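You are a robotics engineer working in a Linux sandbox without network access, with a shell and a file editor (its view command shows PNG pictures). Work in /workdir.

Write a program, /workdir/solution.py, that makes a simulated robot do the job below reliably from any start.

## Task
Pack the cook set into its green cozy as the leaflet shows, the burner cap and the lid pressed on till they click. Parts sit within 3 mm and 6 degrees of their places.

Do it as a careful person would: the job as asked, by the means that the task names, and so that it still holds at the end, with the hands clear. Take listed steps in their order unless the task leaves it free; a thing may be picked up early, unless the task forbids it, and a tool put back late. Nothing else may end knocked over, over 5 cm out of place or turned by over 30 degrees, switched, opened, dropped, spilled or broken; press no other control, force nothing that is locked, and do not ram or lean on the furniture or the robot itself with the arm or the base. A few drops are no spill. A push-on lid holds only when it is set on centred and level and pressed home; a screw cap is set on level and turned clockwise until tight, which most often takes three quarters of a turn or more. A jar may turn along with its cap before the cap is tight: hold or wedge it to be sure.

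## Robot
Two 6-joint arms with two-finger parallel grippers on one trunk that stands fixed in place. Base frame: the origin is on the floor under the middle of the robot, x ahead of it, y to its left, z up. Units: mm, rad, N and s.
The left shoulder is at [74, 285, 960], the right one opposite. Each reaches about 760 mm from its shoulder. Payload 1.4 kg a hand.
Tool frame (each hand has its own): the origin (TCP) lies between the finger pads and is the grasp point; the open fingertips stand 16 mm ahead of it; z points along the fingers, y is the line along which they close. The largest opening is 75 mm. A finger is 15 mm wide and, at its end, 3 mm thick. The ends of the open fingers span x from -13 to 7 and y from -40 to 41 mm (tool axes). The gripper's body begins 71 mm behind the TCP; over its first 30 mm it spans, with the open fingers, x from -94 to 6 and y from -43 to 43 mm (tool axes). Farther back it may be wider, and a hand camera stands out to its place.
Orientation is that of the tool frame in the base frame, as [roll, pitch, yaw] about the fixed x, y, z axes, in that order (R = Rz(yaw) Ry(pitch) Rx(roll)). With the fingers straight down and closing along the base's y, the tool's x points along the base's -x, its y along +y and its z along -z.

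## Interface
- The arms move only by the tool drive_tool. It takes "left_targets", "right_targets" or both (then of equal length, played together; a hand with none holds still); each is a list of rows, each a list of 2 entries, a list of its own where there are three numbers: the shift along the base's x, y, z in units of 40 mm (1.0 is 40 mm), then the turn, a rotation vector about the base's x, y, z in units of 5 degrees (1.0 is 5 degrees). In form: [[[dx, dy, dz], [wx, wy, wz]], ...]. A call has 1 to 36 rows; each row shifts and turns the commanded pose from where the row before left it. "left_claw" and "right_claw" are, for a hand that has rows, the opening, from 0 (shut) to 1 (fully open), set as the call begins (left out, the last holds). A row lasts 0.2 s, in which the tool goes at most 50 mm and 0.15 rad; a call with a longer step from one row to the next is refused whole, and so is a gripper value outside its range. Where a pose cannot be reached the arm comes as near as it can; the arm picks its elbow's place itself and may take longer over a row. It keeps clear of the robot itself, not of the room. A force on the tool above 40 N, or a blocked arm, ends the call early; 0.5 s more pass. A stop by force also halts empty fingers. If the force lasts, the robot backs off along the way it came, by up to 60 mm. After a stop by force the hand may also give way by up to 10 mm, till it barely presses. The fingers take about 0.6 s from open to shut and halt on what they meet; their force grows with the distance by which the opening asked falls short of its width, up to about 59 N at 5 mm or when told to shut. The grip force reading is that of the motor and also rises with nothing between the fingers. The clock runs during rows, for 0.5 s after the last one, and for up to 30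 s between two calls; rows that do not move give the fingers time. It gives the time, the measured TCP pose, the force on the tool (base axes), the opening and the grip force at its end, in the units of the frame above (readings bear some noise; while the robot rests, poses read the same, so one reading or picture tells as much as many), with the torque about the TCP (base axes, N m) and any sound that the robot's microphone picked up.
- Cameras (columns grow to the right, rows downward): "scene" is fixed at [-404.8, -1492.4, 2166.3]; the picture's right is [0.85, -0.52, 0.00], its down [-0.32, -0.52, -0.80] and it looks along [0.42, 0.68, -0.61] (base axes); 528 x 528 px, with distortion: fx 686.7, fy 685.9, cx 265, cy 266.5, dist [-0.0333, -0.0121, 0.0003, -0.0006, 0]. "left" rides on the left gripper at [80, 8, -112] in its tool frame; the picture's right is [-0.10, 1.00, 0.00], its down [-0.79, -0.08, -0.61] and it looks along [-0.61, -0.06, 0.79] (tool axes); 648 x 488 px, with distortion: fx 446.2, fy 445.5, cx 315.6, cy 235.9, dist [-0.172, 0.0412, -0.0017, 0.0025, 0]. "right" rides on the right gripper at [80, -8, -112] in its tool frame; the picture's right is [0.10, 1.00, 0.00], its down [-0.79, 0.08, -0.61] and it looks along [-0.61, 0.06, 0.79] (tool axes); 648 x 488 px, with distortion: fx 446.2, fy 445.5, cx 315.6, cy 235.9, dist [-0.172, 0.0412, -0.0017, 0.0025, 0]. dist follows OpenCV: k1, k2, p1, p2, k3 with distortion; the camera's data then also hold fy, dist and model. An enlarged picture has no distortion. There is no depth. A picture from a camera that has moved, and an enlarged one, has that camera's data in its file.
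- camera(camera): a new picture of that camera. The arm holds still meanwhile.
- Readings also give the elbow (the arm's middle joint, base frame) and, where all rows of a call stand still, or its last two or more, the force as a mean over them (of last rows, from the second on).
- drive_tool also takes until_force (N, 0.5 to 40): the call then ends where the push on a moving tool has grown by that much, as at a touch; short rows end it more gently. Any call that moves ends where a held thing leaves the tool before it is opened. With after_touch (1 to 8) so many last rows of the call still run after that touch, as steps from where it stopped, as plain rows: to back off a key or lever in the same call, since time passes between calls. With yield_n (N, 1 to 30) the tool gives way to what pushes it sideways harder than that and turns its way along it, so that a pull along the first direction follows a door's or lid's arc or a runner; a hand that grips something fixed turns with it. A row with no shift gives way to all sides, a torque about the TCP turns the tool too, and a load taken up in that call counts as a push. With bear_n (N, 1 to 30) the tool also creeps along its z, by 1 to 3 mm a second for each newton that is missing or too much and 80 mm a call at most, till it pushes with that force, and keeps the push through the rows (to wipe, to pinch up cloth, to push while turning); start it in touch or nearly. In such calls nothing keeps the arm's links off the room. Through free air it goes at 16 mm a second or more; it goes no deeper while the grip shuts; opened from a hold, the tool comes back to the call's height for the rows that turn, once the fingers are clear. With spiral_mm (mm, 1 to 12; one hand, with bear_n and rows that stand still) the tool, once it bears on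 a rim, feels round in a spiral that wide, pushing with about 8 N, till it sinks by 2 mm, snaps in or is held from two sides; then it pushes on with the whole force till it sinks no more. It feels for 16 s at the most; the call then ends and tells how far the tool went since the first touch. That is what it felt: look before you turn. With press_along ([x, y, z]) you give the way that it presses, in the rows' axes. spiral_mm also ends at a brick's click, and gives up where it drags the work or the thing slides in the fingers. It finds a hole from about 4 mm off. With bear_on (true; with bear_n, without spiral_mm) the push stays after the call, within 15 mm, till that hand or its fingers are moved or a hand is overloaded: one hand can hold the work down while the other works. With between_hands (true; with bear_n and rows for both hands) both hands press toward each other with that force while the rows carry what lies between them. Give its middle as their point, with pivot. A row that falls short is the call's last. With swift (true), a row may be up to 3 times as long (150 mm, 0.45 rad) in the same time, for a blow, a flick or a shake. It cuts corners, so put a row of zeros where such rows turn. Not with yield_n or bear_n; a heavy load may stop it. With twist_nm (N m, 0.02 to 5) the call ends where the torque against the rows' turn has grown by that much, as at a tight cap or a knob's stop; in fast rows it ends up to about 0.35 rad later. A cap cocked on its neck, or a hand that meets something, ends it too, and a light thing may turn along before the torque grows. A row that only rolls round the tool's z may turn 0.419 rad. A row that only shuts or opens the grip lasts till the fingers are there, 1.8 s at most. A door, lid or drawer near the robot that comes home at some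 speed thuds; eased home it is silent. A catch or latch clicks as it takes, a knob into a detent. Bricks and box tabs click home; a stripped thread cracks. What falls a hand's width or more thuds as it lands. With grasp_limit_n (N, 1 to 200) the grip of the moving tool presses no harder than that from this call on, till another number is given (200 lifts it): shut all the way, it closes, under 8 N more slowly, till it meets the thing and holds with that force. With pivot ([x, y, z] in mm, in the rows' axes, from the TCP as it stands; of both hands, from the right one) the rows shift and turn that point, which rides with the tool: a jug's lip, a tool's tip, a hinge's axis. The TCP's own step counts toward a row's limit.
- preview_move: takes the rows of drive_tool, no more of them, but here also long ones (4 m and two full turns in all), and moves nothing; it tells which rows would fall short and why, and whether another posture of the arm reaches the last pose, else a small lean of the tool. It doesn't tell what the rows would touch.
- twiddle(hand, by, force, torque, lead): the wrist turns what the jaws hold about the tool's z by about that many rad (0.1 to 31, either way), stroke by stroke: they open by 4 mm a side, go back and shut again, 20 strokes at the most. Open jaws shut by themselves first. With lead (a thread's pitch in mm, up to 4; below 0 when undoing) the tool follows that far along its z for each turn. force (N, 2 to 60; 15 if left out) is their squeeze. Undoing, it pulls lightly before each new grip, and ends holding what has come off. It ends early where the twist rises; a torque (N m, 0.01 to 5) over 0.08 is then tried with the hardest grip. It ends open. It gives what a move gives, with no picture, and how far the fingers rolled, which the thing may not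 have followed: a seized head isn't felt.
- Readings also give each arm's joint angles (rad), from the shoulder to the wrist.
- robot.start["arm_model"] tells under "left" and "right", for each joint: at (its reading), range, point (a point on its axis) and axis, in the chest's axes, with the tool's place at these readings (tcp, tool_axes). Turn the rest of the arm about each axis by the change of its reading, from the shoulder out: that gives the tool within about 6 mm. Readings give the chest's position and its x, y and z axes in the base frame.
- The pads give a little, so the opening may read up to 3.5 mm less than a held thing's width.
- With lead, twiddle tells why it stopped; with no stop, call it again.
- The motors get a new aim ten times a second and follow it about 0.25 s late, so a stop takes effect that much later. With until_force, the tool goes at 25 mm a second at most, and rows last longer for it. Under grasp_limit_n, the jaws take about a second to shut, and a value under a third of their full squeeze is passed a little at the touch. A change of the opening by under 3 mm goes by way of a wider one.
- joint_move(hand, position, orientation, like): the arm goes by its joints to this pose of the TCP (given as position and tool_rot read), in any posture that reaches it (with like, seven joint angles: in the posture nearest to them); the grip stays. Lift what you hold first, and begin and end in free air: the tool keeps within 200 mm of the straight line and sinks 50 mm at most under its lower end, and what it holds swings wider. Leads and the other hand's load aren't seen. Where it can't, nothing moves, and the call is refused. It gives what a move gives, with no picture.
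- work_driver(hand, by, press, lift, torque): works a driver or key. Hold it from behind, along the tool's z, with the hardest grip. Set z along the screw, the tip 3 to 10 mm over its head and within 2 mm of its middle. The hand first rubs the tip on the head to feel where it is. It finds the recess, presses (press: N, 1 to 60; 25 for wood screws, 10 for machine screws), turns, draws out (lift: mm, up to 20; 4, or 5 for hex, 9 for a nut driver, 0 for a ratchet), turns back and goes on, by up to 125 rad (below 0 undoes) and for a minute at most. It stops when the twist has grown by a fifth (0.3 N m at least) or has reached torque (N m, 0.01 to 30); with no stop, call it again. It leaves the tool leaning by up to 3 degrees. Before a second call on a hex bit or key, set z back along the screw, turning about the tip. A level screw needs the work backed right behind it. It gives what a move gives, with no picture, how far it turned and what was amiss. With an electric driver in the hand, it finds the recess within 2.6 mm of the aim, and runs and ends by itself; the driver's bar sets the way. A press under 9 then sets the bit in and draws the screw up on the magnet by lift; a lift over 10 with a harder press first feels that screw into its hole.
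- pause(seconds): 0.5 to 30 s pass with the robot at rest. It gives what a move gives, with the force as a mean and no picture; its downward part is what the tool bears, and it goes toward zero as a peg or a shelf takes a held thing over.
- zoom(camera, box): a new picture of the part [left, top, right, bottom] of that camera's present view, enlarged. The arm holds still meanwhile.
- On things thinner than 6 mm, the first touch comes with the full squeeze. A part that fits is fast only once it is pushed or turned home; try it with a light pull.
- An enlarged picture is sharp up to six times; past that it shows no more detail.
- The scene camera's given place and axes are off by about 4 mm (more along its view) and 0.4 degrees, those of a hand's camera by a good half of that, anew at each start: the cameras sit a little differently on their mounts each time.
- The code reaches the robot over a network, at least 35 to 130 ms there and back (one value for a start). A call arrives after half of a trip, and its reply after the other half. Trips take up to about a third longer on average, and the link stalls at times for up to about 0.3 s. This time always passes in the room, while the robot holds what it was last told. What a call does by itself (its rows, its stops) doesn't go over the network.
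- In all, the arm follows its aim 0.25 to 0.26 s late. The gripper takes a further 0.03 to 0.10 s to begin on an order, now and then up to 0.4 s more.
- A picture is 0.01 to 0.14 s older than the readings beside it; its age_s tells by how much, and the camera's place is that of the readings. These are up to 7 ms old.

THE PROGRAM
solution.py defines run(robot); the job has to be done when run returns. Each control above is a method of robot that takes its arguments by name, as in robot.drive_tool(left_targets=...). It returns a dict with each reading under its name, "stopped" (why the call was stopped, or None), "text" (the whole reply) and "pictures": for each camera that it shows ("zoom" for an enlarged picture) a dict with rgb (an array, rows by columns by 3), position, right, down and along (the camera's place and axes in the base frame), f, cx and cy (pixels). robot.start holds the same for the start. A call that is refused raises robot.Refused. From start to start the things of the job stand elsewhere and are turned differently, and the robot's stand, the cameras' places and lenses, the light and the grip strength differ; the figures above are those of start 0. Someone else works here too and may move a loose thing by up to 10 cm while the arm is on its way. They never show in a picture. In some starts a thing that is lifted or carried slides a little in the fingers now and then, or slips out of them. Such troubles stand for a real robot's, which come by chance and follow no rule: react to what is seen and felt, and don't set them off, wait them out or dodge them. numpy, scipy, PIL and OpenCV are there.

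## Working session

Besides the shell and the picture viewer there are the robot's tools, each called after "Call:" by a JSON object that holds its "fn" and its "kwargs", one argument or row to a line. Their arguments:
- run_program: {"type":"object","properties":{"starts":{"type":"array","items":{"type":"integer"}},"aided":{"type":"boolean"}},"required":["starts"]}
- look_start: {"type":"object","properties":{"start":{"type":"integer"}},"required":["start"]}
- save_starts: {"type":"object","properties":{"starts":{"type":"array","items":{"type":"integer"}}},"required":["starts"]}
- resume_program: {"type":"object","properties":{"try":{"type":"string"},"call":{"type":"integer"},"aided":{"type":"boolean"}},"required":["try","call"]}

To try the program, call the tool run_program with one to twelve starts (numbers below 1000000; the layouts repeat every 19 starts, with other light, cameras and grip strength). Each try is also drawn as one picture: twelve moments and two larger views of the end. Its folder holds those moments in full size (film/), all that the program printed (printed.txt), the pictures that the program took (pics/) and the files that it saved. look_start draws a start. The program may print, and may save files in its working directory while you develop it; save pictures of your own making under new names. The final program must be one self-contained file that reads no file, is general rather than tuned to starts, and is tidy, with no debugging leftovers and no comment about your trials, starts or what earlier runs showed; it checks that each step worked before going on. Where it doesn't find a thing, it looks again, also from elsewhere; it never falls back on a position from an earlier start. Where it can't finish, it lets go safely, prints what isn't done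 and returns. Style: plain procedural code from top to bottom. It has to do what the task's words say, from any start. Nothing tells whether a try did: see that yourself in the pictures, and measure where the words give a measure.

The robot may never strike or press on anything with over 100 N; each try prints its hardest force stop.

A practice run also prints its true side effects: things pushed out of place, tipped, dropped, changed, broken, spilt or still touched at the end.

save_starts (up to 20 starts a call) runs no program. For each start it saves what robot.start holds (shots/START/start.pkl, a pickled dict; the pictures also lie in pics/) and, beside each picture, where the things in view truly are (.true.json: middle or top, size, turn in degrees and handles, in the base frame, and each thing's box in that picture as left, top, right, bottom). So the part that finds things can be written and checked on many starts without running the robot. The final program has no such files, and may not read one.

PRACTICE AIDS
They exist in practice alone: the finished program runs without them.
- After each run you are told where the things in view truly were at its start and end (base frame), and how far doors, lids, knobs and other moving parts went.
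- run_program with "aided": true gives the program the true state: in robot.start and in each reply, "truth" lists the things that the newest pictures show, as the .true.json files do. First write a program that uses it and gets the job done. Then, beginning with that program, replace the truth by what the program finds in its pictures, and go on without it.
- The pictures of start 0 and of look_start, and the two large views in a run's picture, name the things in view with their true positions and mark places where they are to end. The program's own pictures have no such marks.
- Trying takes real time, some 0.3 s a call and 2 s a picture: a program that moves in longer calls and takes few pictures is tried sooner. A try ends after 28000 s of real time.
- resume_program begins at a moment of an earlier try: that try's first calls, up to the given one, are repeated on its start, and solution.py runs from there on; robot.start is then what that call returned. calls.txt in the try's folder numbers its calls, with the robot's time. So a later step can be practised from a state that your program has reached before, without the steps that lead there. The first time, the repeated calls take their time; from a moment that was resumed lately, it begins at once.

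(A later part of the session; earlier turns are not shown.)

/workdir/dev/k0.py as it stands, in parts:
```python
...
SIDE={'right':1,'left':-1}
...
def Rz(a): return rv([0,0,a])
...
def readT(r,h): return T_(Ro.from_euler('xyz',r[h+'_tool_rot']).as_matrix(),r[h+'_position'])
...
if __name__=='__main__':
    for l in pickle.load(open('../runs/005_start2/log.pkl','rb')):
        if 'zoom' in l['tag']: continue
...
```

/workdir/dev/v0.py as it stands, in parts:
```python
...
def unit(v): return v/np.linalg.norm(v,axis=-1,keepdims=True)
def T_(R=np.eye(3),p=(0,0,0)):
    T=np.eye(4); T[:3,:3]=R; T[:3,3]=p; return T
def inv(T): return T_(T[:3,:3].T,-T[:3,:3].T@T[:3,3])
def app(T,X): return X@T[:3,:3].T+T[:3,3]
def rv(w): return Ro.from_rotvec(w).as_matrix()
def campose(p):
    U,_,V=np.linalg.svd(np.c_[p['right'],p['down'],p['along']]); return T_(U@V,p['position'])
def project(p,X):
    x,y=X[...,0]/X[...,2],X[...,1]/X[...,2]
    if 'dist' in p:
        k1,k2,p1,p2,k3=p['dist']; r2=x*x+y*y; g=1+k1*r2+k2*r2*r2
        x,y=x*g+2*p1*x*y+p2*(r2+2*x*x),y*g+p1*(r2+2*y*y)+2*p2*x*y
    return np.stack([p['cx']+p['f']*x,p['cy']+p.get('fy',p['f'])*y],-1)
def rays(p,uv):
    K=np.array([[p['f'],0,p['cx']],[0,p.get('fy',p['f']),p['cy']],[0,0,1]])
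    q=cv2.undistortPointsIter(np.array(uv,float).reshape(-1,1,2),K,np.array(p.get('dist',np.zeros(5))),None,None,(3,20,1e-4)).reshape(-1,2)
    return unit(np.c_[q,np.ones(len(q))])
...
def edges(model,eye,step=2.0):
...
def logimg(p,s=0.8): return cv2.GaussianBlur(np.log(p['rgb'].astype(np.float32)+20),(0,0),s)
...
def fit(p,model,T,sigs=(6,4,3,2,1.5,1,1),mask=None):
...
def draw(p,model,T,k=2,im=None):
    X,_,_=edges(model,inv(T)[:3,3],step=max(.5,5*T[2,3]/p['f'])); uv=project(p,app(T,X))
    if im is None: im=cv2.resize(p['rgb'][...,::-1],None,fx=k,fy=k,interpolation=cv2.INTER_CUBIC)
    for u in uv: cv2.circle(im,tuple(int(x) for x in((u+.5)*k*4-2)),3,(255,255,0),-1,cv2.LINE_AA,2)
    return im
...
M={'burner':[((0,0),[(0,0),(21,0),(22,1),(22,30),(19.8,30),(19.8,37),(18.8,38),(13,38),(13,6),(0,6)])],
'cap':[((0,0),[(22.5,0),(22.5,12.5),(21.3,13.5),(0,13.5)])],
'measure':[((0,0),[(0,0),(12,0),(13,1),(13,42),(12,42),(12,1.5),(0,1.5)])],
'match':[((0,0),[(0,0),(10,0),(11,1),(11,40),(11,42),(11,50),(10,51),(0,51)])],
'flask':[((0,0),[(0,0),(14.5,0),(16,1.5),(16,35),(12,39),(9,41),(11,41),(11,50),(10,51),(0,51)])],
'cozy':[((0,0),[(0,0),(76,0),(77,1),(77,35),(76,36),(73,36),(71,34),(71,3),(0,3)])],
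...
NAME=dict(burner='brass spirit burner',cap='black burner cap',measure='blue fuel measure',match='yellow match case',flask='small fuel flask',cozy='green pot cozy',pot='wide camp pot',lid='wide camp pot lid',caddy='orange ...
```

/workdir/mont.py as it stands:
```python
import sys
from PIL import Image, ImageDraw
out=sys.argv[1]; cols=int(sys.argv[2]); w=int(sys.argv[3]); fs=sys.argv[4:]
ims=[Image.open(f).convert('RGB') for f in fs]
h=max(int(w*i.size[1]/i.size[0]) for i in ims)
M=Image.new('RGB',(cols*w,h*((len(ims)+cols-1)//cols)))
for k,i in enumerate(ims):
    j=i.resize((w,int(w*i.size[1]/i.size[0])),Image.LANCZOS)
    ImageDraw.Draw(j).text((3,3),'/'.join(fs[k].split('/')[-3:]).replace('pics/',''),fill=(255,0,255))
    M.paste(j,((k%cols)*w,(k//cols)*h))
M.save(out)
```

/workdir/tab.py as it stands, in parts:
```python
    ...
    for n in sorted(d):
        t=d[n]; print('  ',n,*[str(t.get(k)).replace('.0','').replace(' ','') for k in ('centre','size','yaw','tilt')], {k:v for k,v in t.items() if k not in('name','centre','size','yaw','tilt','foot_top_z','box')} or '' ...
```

Call:
{"fn": "run_program", "kwargs": {
  "starts": [4,12,6],
  "aided": true
}}

```text
start 4: the program ran to its end; ended at 86 s after 92 calls; force stops 0; side effects: none; picture: runs/006_start4/film.png
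truly, at the start (base frame, mm): wide camp pot middle [333.0, 342.0, 782.0], turned -99.0 degrees; orange caddy middle [330.0, -61.0, 775.0], turned 78.0 degrees; brass spirit burner middle [460.0, 14.0, 768.0], turned -177.0 degrees; small fuel flask middle [537.0, -89.0, 774.0], turned 68.0 degrees; blue fuel measure middle [488.0, -217.0, 770.0], turned -147.0 degrees; yellow match case middle [559.0, 90.0, 774.0], turned 101.0 degrees; black burner cap middle [295.0, 80.0, 756.0], turned 134.0 degrees; wide camp pot lid middle [528.0, 448.0, 761.0], turned 74.0 degrees; green pot cozy middle [454.0, 130.0, 767.0], turned -90.0 degrees; cook set board middle [429.0, 130.0, 744.0], turned -90.0 degrees; cook set leaflet middle [700.0, 120.0, 873.0], turned -93.0 degrees
truly, at the end (base frame, mm): wide camp pot middle [333.0, 342.0, 782.0], turned -99.0 degrees; orange caddy middle [330.0, -61.0, 775.0], turned 78.0 degrees; brass spirit burner middle [460.0, 14.0, 768.0], turned -177.0 degrees; small fuel flask middle [476.0, -137.0, 774.0], turned 74.0 degrees; blue fuel measure middle [488.0, -217.0, 770.0], turned -147.0 degrees; yellow match case middle [559.0, 90.0, 774.0], turned 101.0 degrees; black burner cap middle [295.0, 80.0, 756.0], turned 134.0 degrees; green pot cozy middle [454.0, 130.0, 767.0], turned -90.0 degrees; cook set board middle [429.0, 130.0, 744.0], turned -90.0 degrees; cook set leaflet middle [700.0, 120.0, 873.0], turned -93.0 degrees; teal pack towel middle [465.0, -612.0, 761.0]
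.4 right cmd [531.5  34.5 862.1] err [-0.8 -3.1  2.2] [-0.2 -0.4 -0.2] F [10.6, 6.2, 1.6] w 75.0 None
20.1 right cmd [400.4  31.7 879.4] err [-3.5  1.  -6.1] [-0.3  0.4  0.2] F [-2.5, -4.9, -1.8] w 75.0 None
22.8 right cmd [310.8 -61.4 874.3] err [-1.4  2.4 -4.1] [-0.2 -0.1  0.3] F [-1.1, -0.9, 0.2] w 75.0 None
24.4 right cmd [422.8  12.2 856.5] err [-2.1 -1.5  2.1] [ 0.1  0.1 -0.1] F [-6.9, -8.1, -1.3] w 75.0 None
26.4 right cmd [265.3  46.2 855.3] err [ 0.4 -0.6 -2.4] [-0.4  0.1 -0.3] F [3.7, 4.5, 0.9] w 75.0 None
29.1 right cmd [ 531.8 -141.5  851.3] err [-0.9  0.4  1.5] [-0.1 -0.4 -0.2] F [-10.4, -2.3, -1.4] w 75.0 None
34.1 right cmd [ 482.6 -190.1  867.1] err [-2.   2.3 -3.4] [-0.   0.3  0.2] F [-7.7, -0.7, -0.8] w 75.0 None
38.4 right cmd [516.6  29.2 855.9] err [ 2.1 -0.9  3.5] [ 0.1 -0.5 -0.5] F [-0.3, -0.9, 0.9] w 75.0 None
39.8 right cmd [409.7  50.8 888.8] err [-0.5 -2.  -0.3] [0.1 0.1 0. ] F [-7.3, -6.3, -3.7] w 75.0 None
43.8 right cmd [297.    5.8 876.5] err [-1.  -0.4 -2.2] [-0.3  0.1  0.3] F [2.6, 2.6, -0.8] w 75.0 None
46.6 right cmd [361.9 119.3 852.8] err [-1.3  0.1  0.9] [ 0.4 -0.1 -0.2] F [-7.1, -12.0, -1.6] w 75.0 None
50.4 right cmd [ 250. -420.  960.] err [-4.4 -0.3 -0.8] [-0.1 -0.1  0.1] F [-2.3, 2.1, -1.9] w 75.0 None
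53.8 left cmd [442.  158.4 864. ] err [-1.  -1.  -1.3] [-0.2 -0.1  0.3] F [-10.5, 4.9, -0.7] w 75.0 None
57.0 left cmd [294.3 325.6 877.7] err [ 0.2  1.3 -2.1] [ 0.2  0.1 -0.2] F [3.8, 0.2, -0.7] w 75.0 None
60.6 left cmd [524.8 494.9 859.4] err [ 0.5 -0.8  0. ] [ 0.2 -0.3 -0. ] F [-10.7, -3.3, -1.6] w 75.0 None
62.9 left cmd [279.9 393.6 889.7] err [2.7 0.1 1. ] [ 0.5 -0.2 -0.1] F [3.9, 1.8, 1.2] w 75.0 None
65.5 left cmd [366.   92.  857.4] err [-1.   2.  -1.1] [-0.4  0.1  0.1] F [-4.1, 3.0, -0.3] w 75.0 None
68.2 left cmd [496.2 390.9 852.1] err [-1.   2.9  2.2] [ 0.3 -0.1  0. ] F [-10.5, -2.4, -1.4] w 75.0 None
72.2 left cmd [297.1 401.9 863.7] err [ 3.2  0.6 -1.2] [-0.1 -0.1  0.3] F [5.6, 0.2, 0.7] w 75.0 None
75.0 left cmd [355.9  95.2 867.6] err [0.5 0.6 0.4] [-0.3  0.2 -0.2] F [-4.9, 3.9, -1.1] w 75.0 None
77.4 left cmd [464.  386.3 882.8] err [-0.9  2.4  0.2] [ 0.2 -0.2  0.3] F [-2.7, -0.1, -0.5] w 75.0 None
81.1 left cmd [431.9 182.2 876.6] err [0.7 2.6 1. ] [ 0.3 -0.4  0.2] F [-4.8, 1.8, -1.7] w 75.0 None
83.3 left cmd [294.3 384.8 903.4] err [ 6.6 -1.8 -2.4] [ 0.2 -0.1  0. ] F [5.1, 1.1, 0.5] w 75.0 None
85.5 left cmd [451.  189.7 860.5] err [0.7 0.6 0.7] [-0.1 -0.3  0.5] F [-7.9, 3.9, -1.2] w 75.0 None

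start 12: the program ran to its end; ended at 96 s after 92 calls; force stops 0; side effects: none; picture: runs/006_start12/film.png
truly, at the start (base frame, mm): wide camp pot middle [330.0, 255.0, 782.0], turned 84.0 degrees; orange caddy middle [380.0, -136.0, 775.0], turned 97.0 degrees; brass spirit burner middle [519.0, -50.0, 768.0], turned -90.0 degrees; small fuel flask middle [415.0, -276.0, 774.0], turned 107.0 degrees; blue fuel measure middle [330.0, -279.0, 770.0], turned 102.0 degrees; yellow match case middle [534.0, -111.0, 774.0], turned 125.0 degrees; black burner cap middle [520.0, -279.0, 756.0], turned 35.0 degrees; wide camp pot lid middle [535.0, 423.0, 761.0], turned 79.0 degrees; green pot cozy middle [454.0, 80.0, 767.0], turned -90.0 degrees; cook set board middle [429.0, 80.0, 744.0], turned -90.0 degrees; cook set leaflet middle [721.0, 56.0, 873.0], turned -93.0 degrees
truly, at the end (base frame, mm): wide camp pot middle [330.0, 255.0, 782.0], turned 84.0 degrees; orange caddy middle [380.0, -136.0, 775.0], turned 97.0 degrees; brass spirit burner middle [519.0, -50.0, 768.0], turned -90.0 degrees; small fuel flask middle [415.0, -276.0, 774.0], turned 107.0 degrees; blue fuel measure middle [330.0, -279.0, 770.0], turned 102.0 degrees; yellow match case middle [534.0, -111.0, 774.0], turned 125.0 degrees; black burner cap middle [520.0, -279.0, 756.0], turned 35.0 degrees; wide camp pot lid middle [535.0, 423.0, 761.0], turned 79.0 degrees; green pot cozy middle [454.0, 80.0, 767.0], turned -90.0 degrees; cook set board middle [429.0, 80.0, 744.0], turned -90.0 degrees; cook set leaflet middle [721.0, 56.0, 873.0], turned -93.0 degrees; teal pack towel middle [465.0, -662.0, 761.0]
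.5 right cmd [520.2 -91.1 871.4] err [2.1 0.6 4.9] [ 0.3 -0.1 -0.3] F [-10.2, -4.3, -1.1] w 75.1 None
25.9 right cmd [436.3 -41.4 860.5] err [ 3.5 -0.4 -1.4] [-0.3 -0.  -0.4] F [5.4, 3.8, -0.7] w 75.1 None
29.5 right cmd [ 299.7 -100.   901.3] err [ 0.5  3.7 -0.5] [ 0.1 -0.1  0.4] F [2.2, 1.9, 0.3] w 75.1 None
32.5 right cmd [494.8 -85.5 851.1] err [-2.2  0.6  0.7] [-0.3 -0.2 -0.2] F [-10.7, -4.5, -1.3] w 75.1 None
35.8 right cmd [ 498.7 -256.6  851.7] err [-0.8  2.   1.4] [ 0.3 -0.4  0.7] F [-0.2, 0.6, 1.2] w 75.1 None
40.0 right cmd [ 411.3 -318.4  856.1] err [ 0.2  2.1 -0.4] [-0.4  0.1  0.2] F [0.1, 1.3, 0.0] w 75.1 None
44.1 right cmd [ 336.9 -286.8  859.5] err [ 1.5  2.9 -1.1] [ 0.4 -0.1  0.6] F [4.2, -0.8, -1.0] w 75.1 None
47.2 right cmd [ 510.9 -133.2  862.7] err [ 1.1 -1.   3.1] [-0.4 -0.2 -0.4] F [-11.1, -4.8, -0.5] w 75.1 None
49.3 right cmd [348.6  49.6 854.8] err [-2.4  2.6  4.2] [ 0.4 -0.   0.2] F [-3.9, -6.1, -1.1] w 75.1 None
51.6 right cmd [341.  -94.8 898.1] err [-0.3  4.1 -1.3] [-0.   0.   0.4] F [2.0, 1.9, 1.7] w 75.1 None
56.0 right cmd [457.5 -42.8 855.3] err [-0.4  2.   2.3] [-0.2 -0.5 -0. ] F [-4.9, -1.4, 0.0] w 75.1 None
59.9 right cmd [ 250. -420.  960.] err [-1.5  4.3 -1.9] [ 0.  -0.1  0.4] F [2.6, 0.8, 0.1] w 75.1 None
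63.3 left cmd [433.1 162.1 870.8] err [-0.3  1.4 -0.4] [ 0.1 -0.1  0.4] F [-6.5, 2.5, -0.8] w 75.1 None
65.4 left cmd [318.9 373.5 891.6] err [1.2 0.9 1. ] [0.3 0.1 0. ] F [-2.6, -0.5, -0.7] w 75.1 None
69.1 left cmd [498.7 397.7 858.7] err [ 1.1 -1.7  0.6] [-0.1 -0.6 -0.2] F [-6.2, -1.7, -1.2] w 75.1 None
72.7 left cmd [316.9 294.8 913.6] err [ 1.5 -0.3 -0.9] [-0.3 -0.   0.1] F [2.9, -0.7, 0.0] w 75.1 None
75.4 left cmd [343.8  71.4 859.2] err [ 0.   1.5 -0.1] [0.1 0.1 0.1] F [-6.1, 5.9, -1.9] w 75.1 None
78.5 left cmd [532.1 462.1 872.8] err [ 0.9 -0.7  1.5] [-0.  -0.6 -0. ] F [2.7, 0.2, 0.4] w 75.1 None
83.0 left cmd [279.9 172.4 857.9] err [ 1.   1.2 -1. ] [-0.5  0.2 -0.1] F [-0.2, 1.5, 0.0] w 75.1 None
84.8 left cmd [425.7  56.2 884.6] err [ 0.2 -1.  -0.8] [ 0.1 -0.4  0.1] F [-11.4, 3.9, -2.4] w 75.1 None
87.1 left cmd [501.  364.6 858.4] err [0.  2.3 1.2] [ 0.1 -0.2  0.1] F [-12.6, -4.2, -1.9] w 75.1 None
89.6 left cmd [417.6  26.9 911.3] err [-1.9  4.4 -0.4] [-0.6 -0.2 -0.3] F [-5.6, 3.8, -2.0] w 75.1 None
92.9 left cmd [273.3 313.4 852.4] err [-1.9  0.5 -1.1] [0.3 0.1 0. ] F [5.4, -1.0, 0.0] w 75.1 None
96.2 left cmd [409.4  16.1 910.6] err [-0.1  4.3  0.7] [ 0.1 -0.2  0.1] F [-8.7, 5.7, -2.3] w 75.1 None

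start 6: the program ran to its end; ended at 102 s after 92 calls; force stops 0; side effects: none; picture: runs/006_start6/film.png
truly, at the start (base frame, mm): wide camp pot middle [374.0, 205.0, 782.0], turned -90.0 degrees; orange caddy middle [383.0, -173.0, 775.0], turned -26.0 degrees; brass spirit burner middle [551.0, -223.0, 768.0], turned 168.0 degrees; small fuel flask middle [258.0, -171.0, 765.0], turned 44.0 degrees; blue fuel measure middle [363.0, -310.0, 770.0], turned -148.0 degrees; yellow match case middle [465.0, -313.0, 774.0], turned 41.0 degrees; black burner cap middle [569.0, -394.0, 747.0], turned 72.0 degrees; wide camp pot lid middle [494.0, 387.0, 761.0], turned 11.0 degrees; cook set board middle [429.0, 30.0, 744.0], turned -90.0 degrees; green pot cozy middle [454.0, 30.0, 767.0], turned -90.0 degrees; teal pack towel middle [465.0, -712.0, 761.0]
truly, at the end (base frame, mm): wide camp pot middle [374.0, 205.0, 782.0], turned -90.0 degrees; orange caddy middle [383.0, -173.0, 775.0], turned -26.0 degrees; brass spirit burner middle [551.0, -223.0, 768.0], turned 168.0 degrees; small fuel flask middle [258.0, -171.0, 765.0], turned 44.0 degrees; blue fuel measure middle [363.0, -310.0, 770.0], turned -148.0 degrees; yellow match case middle [465.0, -313.0, 774.0], turned 41.0 degrees; black burner cap middle [569.0, -394.0, 747.0], turned 72.0 degrees; wide camp pot lid middle [494.0, 387.0, 761.0], turned 11.0 degrees; green pot cozy middle [454.0, 30.0, 767.0], turned -90.0 degrees; cook set board middle [429.0, 30.0, 744.0], turned -90.0 degrees; cook set leaflet middle [725.0, 85.0, 873.0], turned -87.0 degrees; teal pack towel middle [465.0, -712.0, 761.0]
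 cmd [ 464.3 -322.5  870.1] err [ 1.3 -0.5 -1.3] [-0.1  0.1  0.3] F [-8.5, 2.8, 0.3] w 74.9 None
33.2 right cmd [447.3 -54.8 882.4] err [ 2.  -2.5 -0.8] [ 0.1 -0.1 -0.3] F [3.7, 1.2, -0.3] w 74.9 None
36.0 right cmd [ 337.8 -194.6  862.8] err [ 2.3  2.6 -1.7] [ 0.1 -0.1  0.3] F [5.3, 1.6, -0.3] w 74.9 None
39.9 right cmd [ 551.3 -224.8  877. ] err [ 0.4  0.1 -1.4] [-0.4  0.   0.7] F [-14.3, -0.1, -2.4] w 74.9 None
41.7 right cmd [ 549.6 -355.5  850.3] err [ 1.3 -0.  -5.5] [ 0.2  0.6 -0.3] F [3.3, 0.2, 2.4] w 74.9 None
46.3 right cmd [ 251.7 -192.5  863.5] err [ 3.8 -0.4 -2.4] [ 0.1 -0.4 -0.2] F [1.0, -1.2, 1.3] w 74.9 None
48.4 right cmd [ 357.7 -313.8  851.7] err [ 1.7  0.7 -3.9] [0.2 0.1 0.5] F [-8.9, -0.6, -0.3] w 74.9 None
52.4 right cmd [ 460.2 -282.   873.4] err [ 2.1 -3.1 -3.3] [ 0.4  0.  -0. ] F [4.7, -0.6, -0.2] w 74.9 None
57.2 right cmd [405.5 -67.2 872.7] err [ 2.  -2.6 -1.2] [ 0.1 -0.3 -0.2] F [-1.6, -1.8, -0.6] w 74.9 None
59.3 right cmd [ 383.9 -184.9  915.6] err [ 2.9  1.4 -3.8] [ 0.3 -0.2  0. ] F [3.6, 3.8, 0.6] w 74.9 None
61.5 right cmd [422.8 -26.  898.1] err [ 5.1 -1.2 -2.4] [ 0.1 -0.4  0.2] F [6.8, 1.6, 1.4] w 74.9 None
64.9 right cmd [ 250. -420.  960.] err [ 3.5  0.5 -2.8] [-0.  -0.2  0. ] F [-0.8, 0.8, -1.6] w 74.9 None
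68.3 left cmd [423.9  96.3 880.3] err [-0.7  0.8  3.1] [ 0.1 -0.2  0.3] F [-0.1, 0.7, 1.0] w 75.0 None
70.2 left cmd [334.2 235.7 893.1] err [ 2.1 -2.2 -1.5] [-0.2  0.  -0.5] F [5.7, -3.3, 0.2] w 75.0 None
73.8 left cmd [442.8 305.  881.8] err [ 0.6 -2.6 -2. ] [-0.2  0.3 -0.6] F [-4.9, 1.0, -1.9] w 75.0 None
75.8 left cmd [347.9 171.7 922.2] err [ 3.  -0.1 -1.4] [-0.  -0.1 -0.3] F [3.4, 0.2, 1.2] w 75.0 None
77.9 left cmd [431.5 -22.2 862.5] err [ 2.6 -0.2  1. ] [-0.5 -0.2 -0.2] F [-7.7, 7.0, -0.8] w 75.0 None
81.7 left cmd [430.6 449.1 875.1] err [-0.3 -0.9 -0.2] [ 0.1 -0.   0.2] F [-6.8, -3.5, -1.3] w 75.0 None
83.9 left cmd [326.2 276.1 875.2] err [-1.   0.9  0.1] [-0.3  0.1 -0. ] F [2.9, -0.2, 0.2] w 75.0 None
87.9 left cmd [413.8 -33.4 871.6] err [0.3 1.5 1.5] [-0.2 -0.4  0. ] F [9.0, -5.2, 0.7] w 75.0 None
92.6 left cmd [489.4 462.7 906. ] err [ 0.1  1.5 -0.2] [0.1 0.  0.2] F [-7.8, -3.2, -1.6] w 75.0 None
95.7 left cmd [387.2  86.5 852.3] err [ 1.2  3.  -0.1] [ 0.  -0.1 -0.2] F [2.7, -1.8, 0.9] w 75.0 None
98.8 left cmd [320.6 175.8 895.6] err [ 1.6 -0.3 -1. ] [ 0.3  0.  -0.5] F [7.2, -1.4, -0.6] w 75.0 None
101.5 left cmd [395.3  77.6 889. ] err [-1.9  1.5  1.1] [0.3 0.1 0.1] F [-4.8, 3.6, -2.0] w 75.0 None
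```

```bash
cd /workdir; ls -l --time-style=full-iso runs/*/film.png runs/*/solution.py
```

```text
-rw-r--r-- 1 agent agent  663589 1970-01-01 00:00:00.000000000 +0000 runs/002_start2/film.png
-rw-r--r-- 1 agent agent     438 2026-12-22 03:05:12.914989500 +0000 runs/002_start2/solution.py
-rw-r--r-- 1 agent agent  969274 1970-01-01 00:00:00.000000000 +0000 runs/004_start13/film.png
-rw-r--r-- 1 agent agent    1572 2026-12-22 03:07:26.088345926 +0000 runs/004_start13/solution.py
-rw-r--r-- 1 agent agent  891467 1970-01-01 00:00:00.000000000 +0000 runs/005_start2/film.png
-rw-r--r-- 1 agent agent    1448 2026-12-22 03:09:16.376922908 +0000 runs/005_start2/solution.py
-rw-r--r-- 1 agent agent 1019064 1970-01-01 00:00:00.000000000 +0000 runs/006_start12/film.png
-rw-r--r-- 1 agent agent    1569 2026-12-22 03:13:37.714870410 +0000 runs/006_start12/solution.py
-rw-r--r-- 1 agent agent 1048720 1970-01-01 00:00:00.000000000 +0000 runs/006_start4/film.png
-rw-r--r-- 1 agent agent    1569 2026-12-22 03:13:37.825319244 +0000 runs/006_start4/solution.py
-rw-r--r-- 1 agent agent 1144116 1970-01-01 00:00:00.000000000 +0000 runs/006_start6/film.png
-rw-r--r-- 1 agent agent    1569 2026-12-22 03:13:40.450639279 +0000 runs/006_start6/solution.py
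```

```bash
cd /workdir; python3 mont.py m.png 6 320 $(ls runs/006_start12/pics/*_right.png | sed -n 2,13p) $(ls runs/006_start6/pics/*_right.png | sed -n 2,7p) $(ls runs/006_start6/pics/*_left.png | sed -n 2,7p) $(ls runs/006_start4/pics/*_left.png | sed -n 2,7p)
```

```text
(no output)
```

View /workdir/m.png

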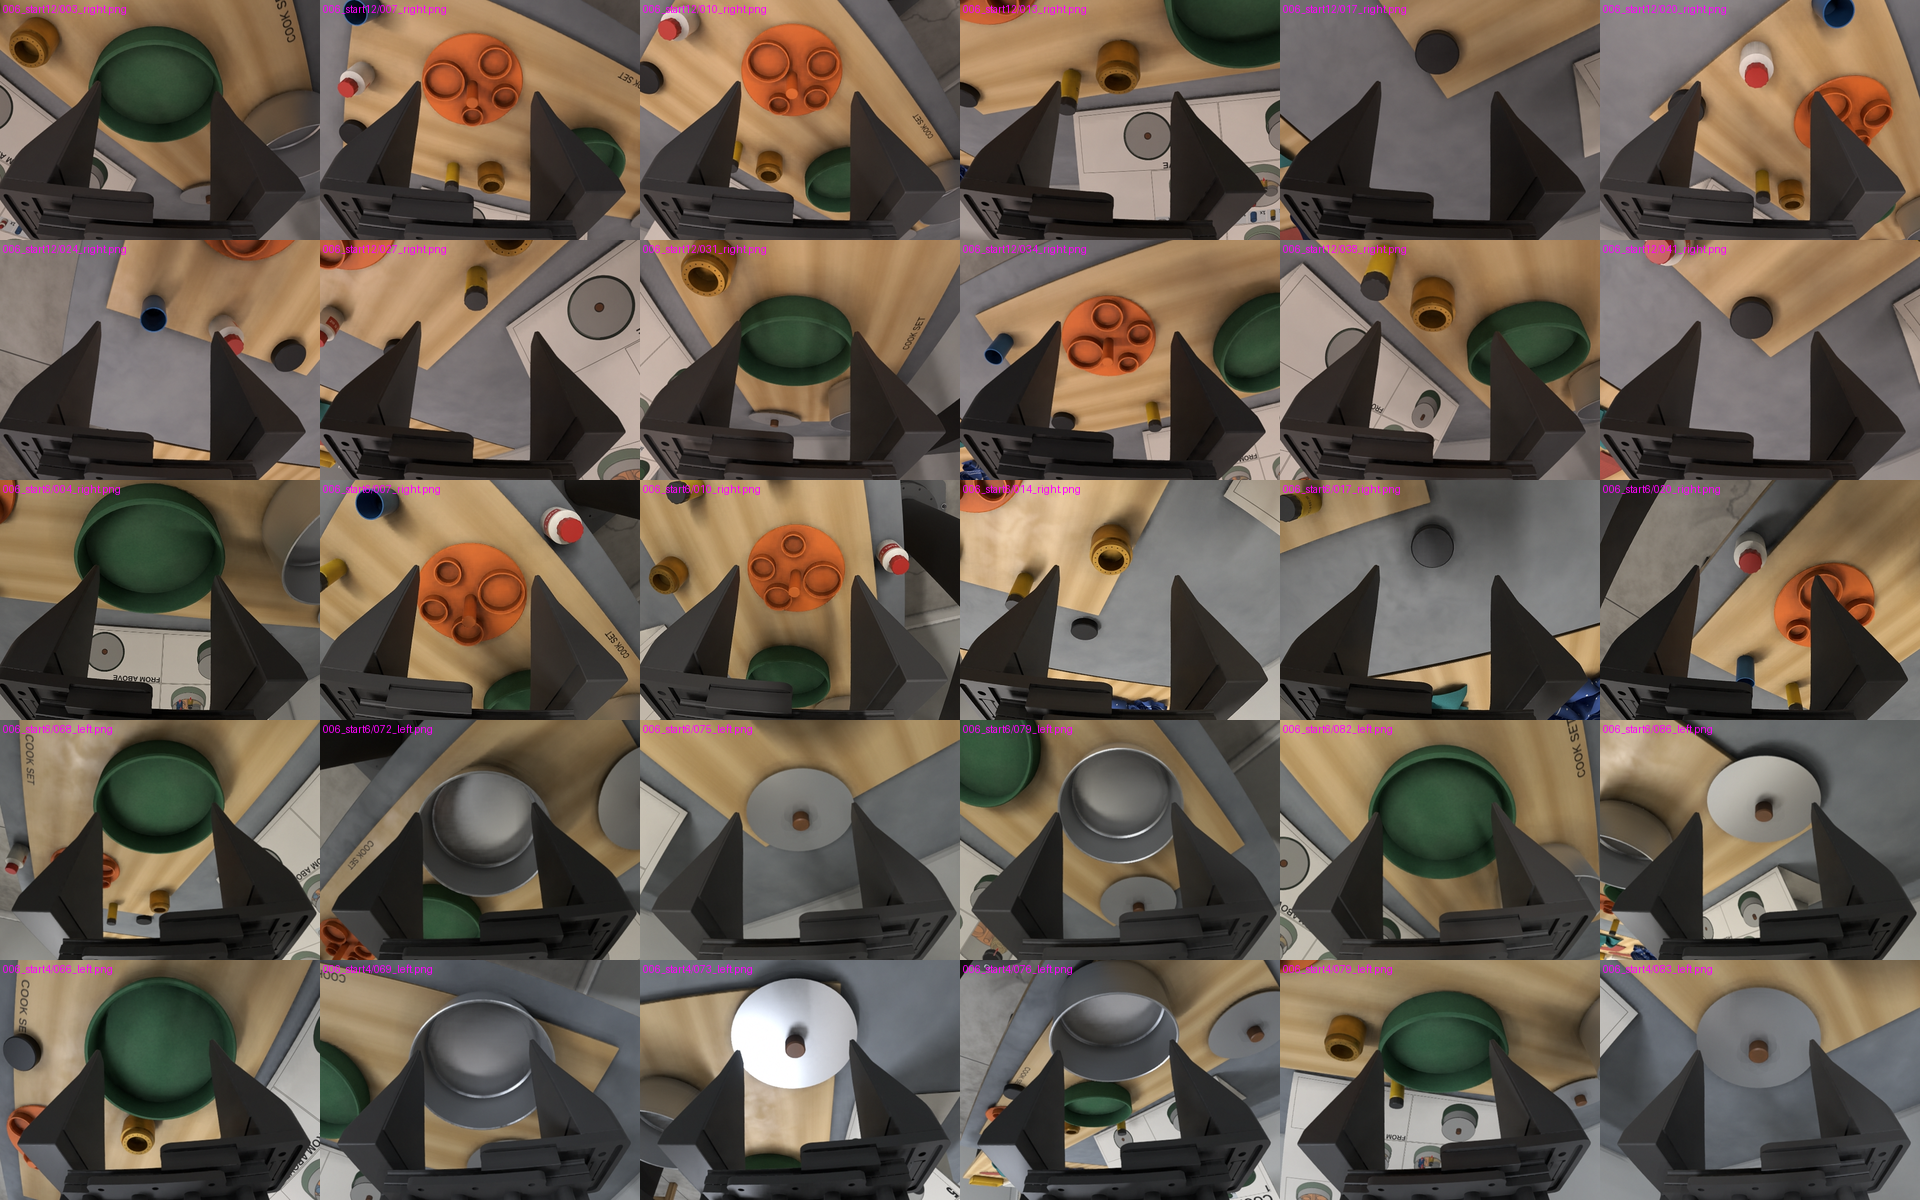

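```bash
cd /workdir/dev; cat > g2.py <<'E'
from k0 import *
L=pickle.load(open('../runs/005_start2/log.pkl','rb'))
Z=[l for l in L if l['tag']=='scene:zoom:finger']
ims=[]
for l,ax,off,corr in((Z[0],0,-50,(0,0,0)),(Z[1],1,5,(0,0,0)),(Z[3],1,5,(0,0,0))):
    p=l['pic']; T=inv(campose(p))@readT(l['r'],'right'); print(inv(T)[:3,3])
    a=np.arange(-110,110.1,1/3); b=np.arange(-200,30.1,1/3); A,B=np.meshgrid(a,b)
    X=np.stack([A,0*A+off,B],-1) if ax==0 else np.stack([0*A+off,A,B],-1)
    uv=project(p,app(T,X)).astype(np.float32); im=cv2.remap(p['rgb'][...,::-1].copy(),uv[...,0],uv[...,1],cv2.INTER_CUBIC)
    im=np.clip((im/255.)**0.7*280,0,255).astype(np.uint8)
    for k in range(-100,101,20): im[::3,int((k+110)*3)]=(0,255,255); cv2.putText(im,str(k),(int((k+110)*3),12),0,.4,(0,0,255))
    for k in range(-200,21,20): im[int((k+200)*3),::3]=(0,255,255); cv2.putText(im,str(k),(0,int((k+200)*3)),0,.4,(0,0,255))
    ims.append(im)
cv2.imwrite('m.png',np.hstack(ims))
E
python3 g2.py
```

```text
[   2.56828322 -615.8602888  -158.44657963]
[ 615.21158064   -5.26749382 -156.11731023]
[ 6.14555126e+02  2.84810120e-01 -1.57943046e+02]
```

View /workdir/dev/m.png

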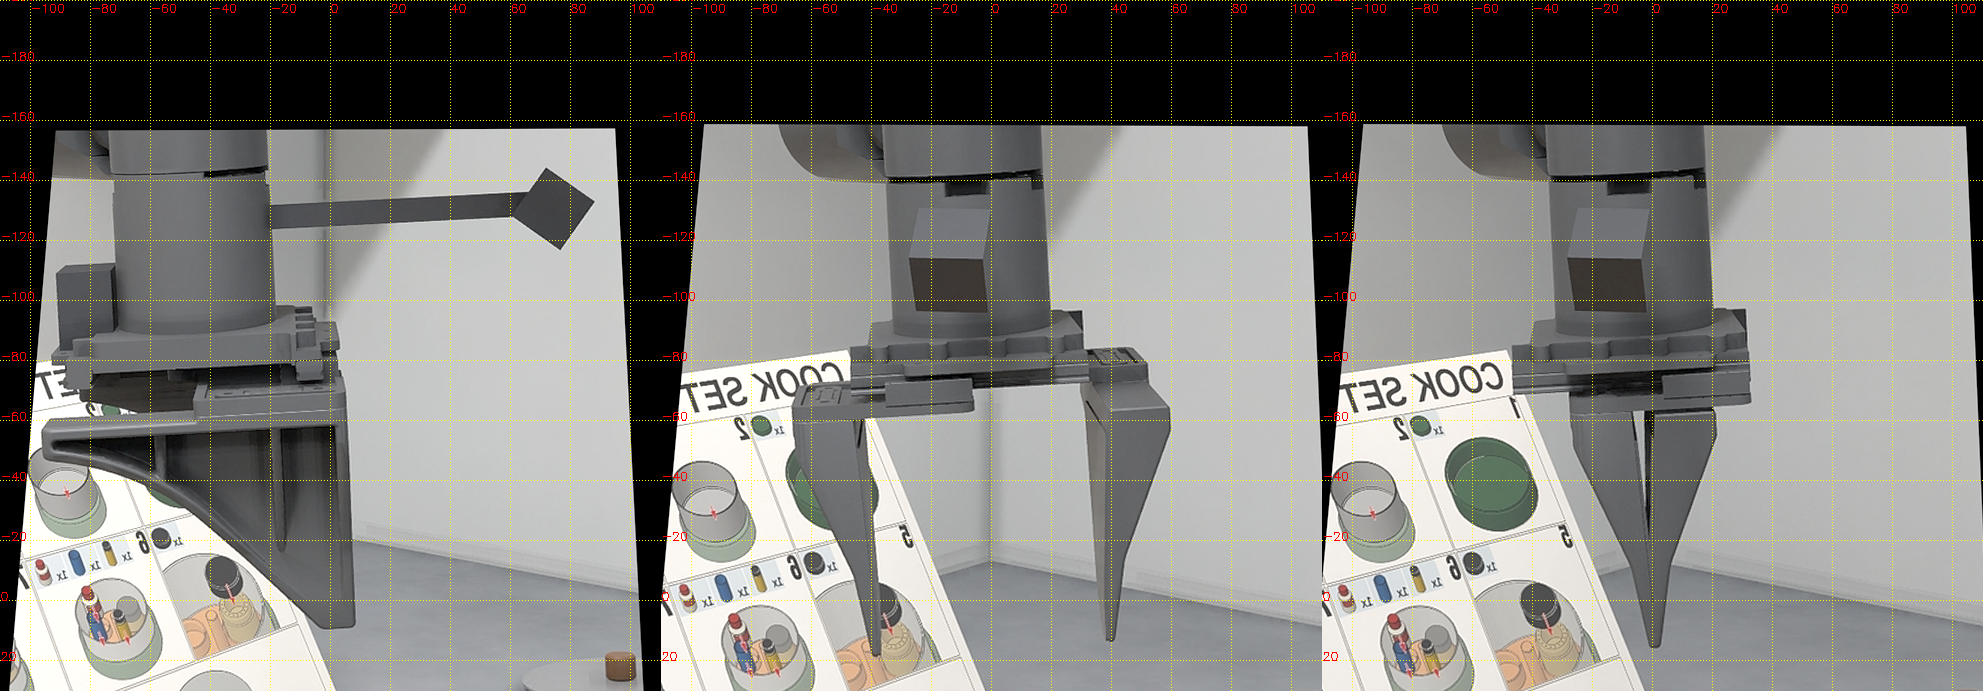

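```bash
cd /workdir/dev; cat >> k0.py <<'E'
def mount(h):
    s=-SIDE[h]; al=unit(np.array([-0.612,-0.061*s,0.789])); ri=unit(np.array([-0.0975*s,0.995,0])); ri=unit(ri-al*(ri@al)); return T_(np.c_[ri,np.cross(al,ri),al],[80,8*s,-112])
def hand_pieces(w):
    P=[]
    for s in(1,-1):
        a=[(6,16,3),(-5,16,3),(6,-14,8),(-34,-14,8)]; b=[(6,-14,8),(-34,-14,8),(6,-55,24),(6,-72,24),(-60,-35,16),(-60,-72,24)]; c=[(-60,-35,16),(-60,-72,24),(-95,-43,20),(-95,-56,24)]
        for q in(a,b,c): P.append(np.array([(x,s*(w/2+t*k),z) for x,z,t in q for k in(0,1)],float))
    P.append(np.array([(x,y,z) for x in(-94,8) for y in(-44,44) for z in(-101,-62)],float))
    return P
def hand_mask(p,h,w,margin=3.0):
    H,W=p['rgb'].shape[:2]; m=np.zeros((H,W),np.uint8); Ti=inv(mount(h))
    for P in hand_pieces(w):
        X=app(Ti,(P[:,None]+margin*np.r_[np.eye(3),-np.eye(3)]).reshape(-1,3)); X[:,2]=np.maximum(X[:,2],5)
        hull=cv2.convexHull((X[:,:2]/X[:,2:]).astype(np.float32))[:,0]; s=np.linspace(0,1,8)[:,None,None]
        xy=(hull*(1-s)+np.roll(hull,-1,0)*s).transpose(1,0,2).reshape(-1,2).clip(-1.3,1.3)
        cv2.fillPoly(m,[np.round(project(p,np.c_[xy,np.ones(len(xy))])).astype(np.int32)],1)
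    return m
def lookup(m): return lambda uv: 1-m[np.clip(uv[:,1],0,m.shape[0]-1).astype(int),np.clip(uv[:,0],0,m.shape[1]-1).astype(int)]
def slide(p,model,T,m,rad=60):
    img=logimg(p,1.5); gx,gy=cv2.Sobel(img,-1,1,0)/8,cv2.Sobel(img,-1,0,1)/8
    O=[np.pad(np.minimum(np.linalg.norm(gx*np.cos(a)+gy*np.sin(a),axis=2),0.04)*(1-m)+0.005*m,rad+1) for a in np.arange(12)*np.pi/12]
    O=[o-0.8*O[(k+6)%12] for k,o in enumerate(O)]
    X,Tn,_=edges(model,inv(T)[:3,3],step=5*T[2,3]/p['f']); Xc=app(T,X); uv=project(p,Xc); t=project(p,Xc+0.1*Tn@T[:3,:3].T)-uv
    k=np.round((np.arctan2(t[:,1],t[:,0])+np.pi/2)/np.pi*12).astype(int)%12; Sx=np.zeros((2*rad+1,2*rad+1)); H,W=m.shape
    for (u,v),o in zip(np.round(uv).astype(int),k):
        if 0<=u<W and 0<=v<H: Sx+=O[o][v+1:v+2*rad+2,u+1:u+2*rad+2]
    j,i=np.unravel_index(cv2.GaussianBlur(Sx,(0,0),1.5).argmax(),Sx.shape); c=uv.mean(0); a,b=rays(p,[c,c+[i-rad,j-rad]])
    return T_(rv(np.cross(a,b)))@T
E
cat > c1.py <<'E'
from k0 import *
import sys
M['caddy']=[((0,0),[(65.5,0),(65.5,1.3),(64.5,2),(7,2),(7,51.3),(6.3,52),(0,52)])]+[((x,y),[(ro,2),(ro,14),(ro-1.5,14),(ro-2.8,12),(ro-2.8,2)]) for x,y,ro in((-36,0,25.4),(17,40,19),(44,0,16.4),(13,-40,14.5))]
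D=[]; ims=[]
for run in('006_start4','006_start12','006_start6'):
    L=pickle.load(open(f'../runs/{run}/log.pkl','rb'))
    for l,z in zip(L[::2],L[1::2]):
        h,n=l['tag'].split(':'); p=l['pic']; t=[t for t in l['truth'] if t['name']==NAME[n]]
        if not t: continue
        t=t[0]; W=T_(Rz(np.radians(t['yaw'])),t['centre'][:2]+[t['centre'][2]-t['size'][2]/2 if t['tilt'] else t['foot_top_z'][0]])
        T=inv(campose(p))@W; m=hand_mask(p,h,75)
        T=slide(p,M[n],T,m); T,s=fit(p,M[n],T,(4,3,2,2,1.5,1,1),lookup(m))
        pz=z['pic']; mz=hand_mask(pz,h,75); Tz,sz=fit(pz,M[n],T,(3,2,1.5,1,1),lookup(mz))
        D.append(dict(run=run,h=h,n=n,p=p,pz=pz,m=m,mz=mz,T=T,Tz=Tz,W=W,t=t,r=l['r'],s=sz,truth=l['truth']))
        im=draw(pz,M[n],Tz,1); cv2.drawContours(im,cv2.findContours(mz,0,1)[0],-1,(0,0,255)); cv2.putText(im,f'{len(D)-1} {sz:.2f}',(5,30),0,1,(255,0,255),2); ims.append(cv2.resize(im,(324,244),interpolation=cv2.INTER_AREA))
pickle.dump(D,open('D.pkl','wb'))
ims=ims[:48]; ims+= [0*ims[0]]*(-len(ims)%6); cv2.imwrite('m.png',np.vstack([np.hstack(ims[i:i+6]) for i in range(0,len(ims),6)]))
E
time python3 c1.py
```

```text
real	0m34.957s
user	0m27.534s
sys	0m7.564s
```

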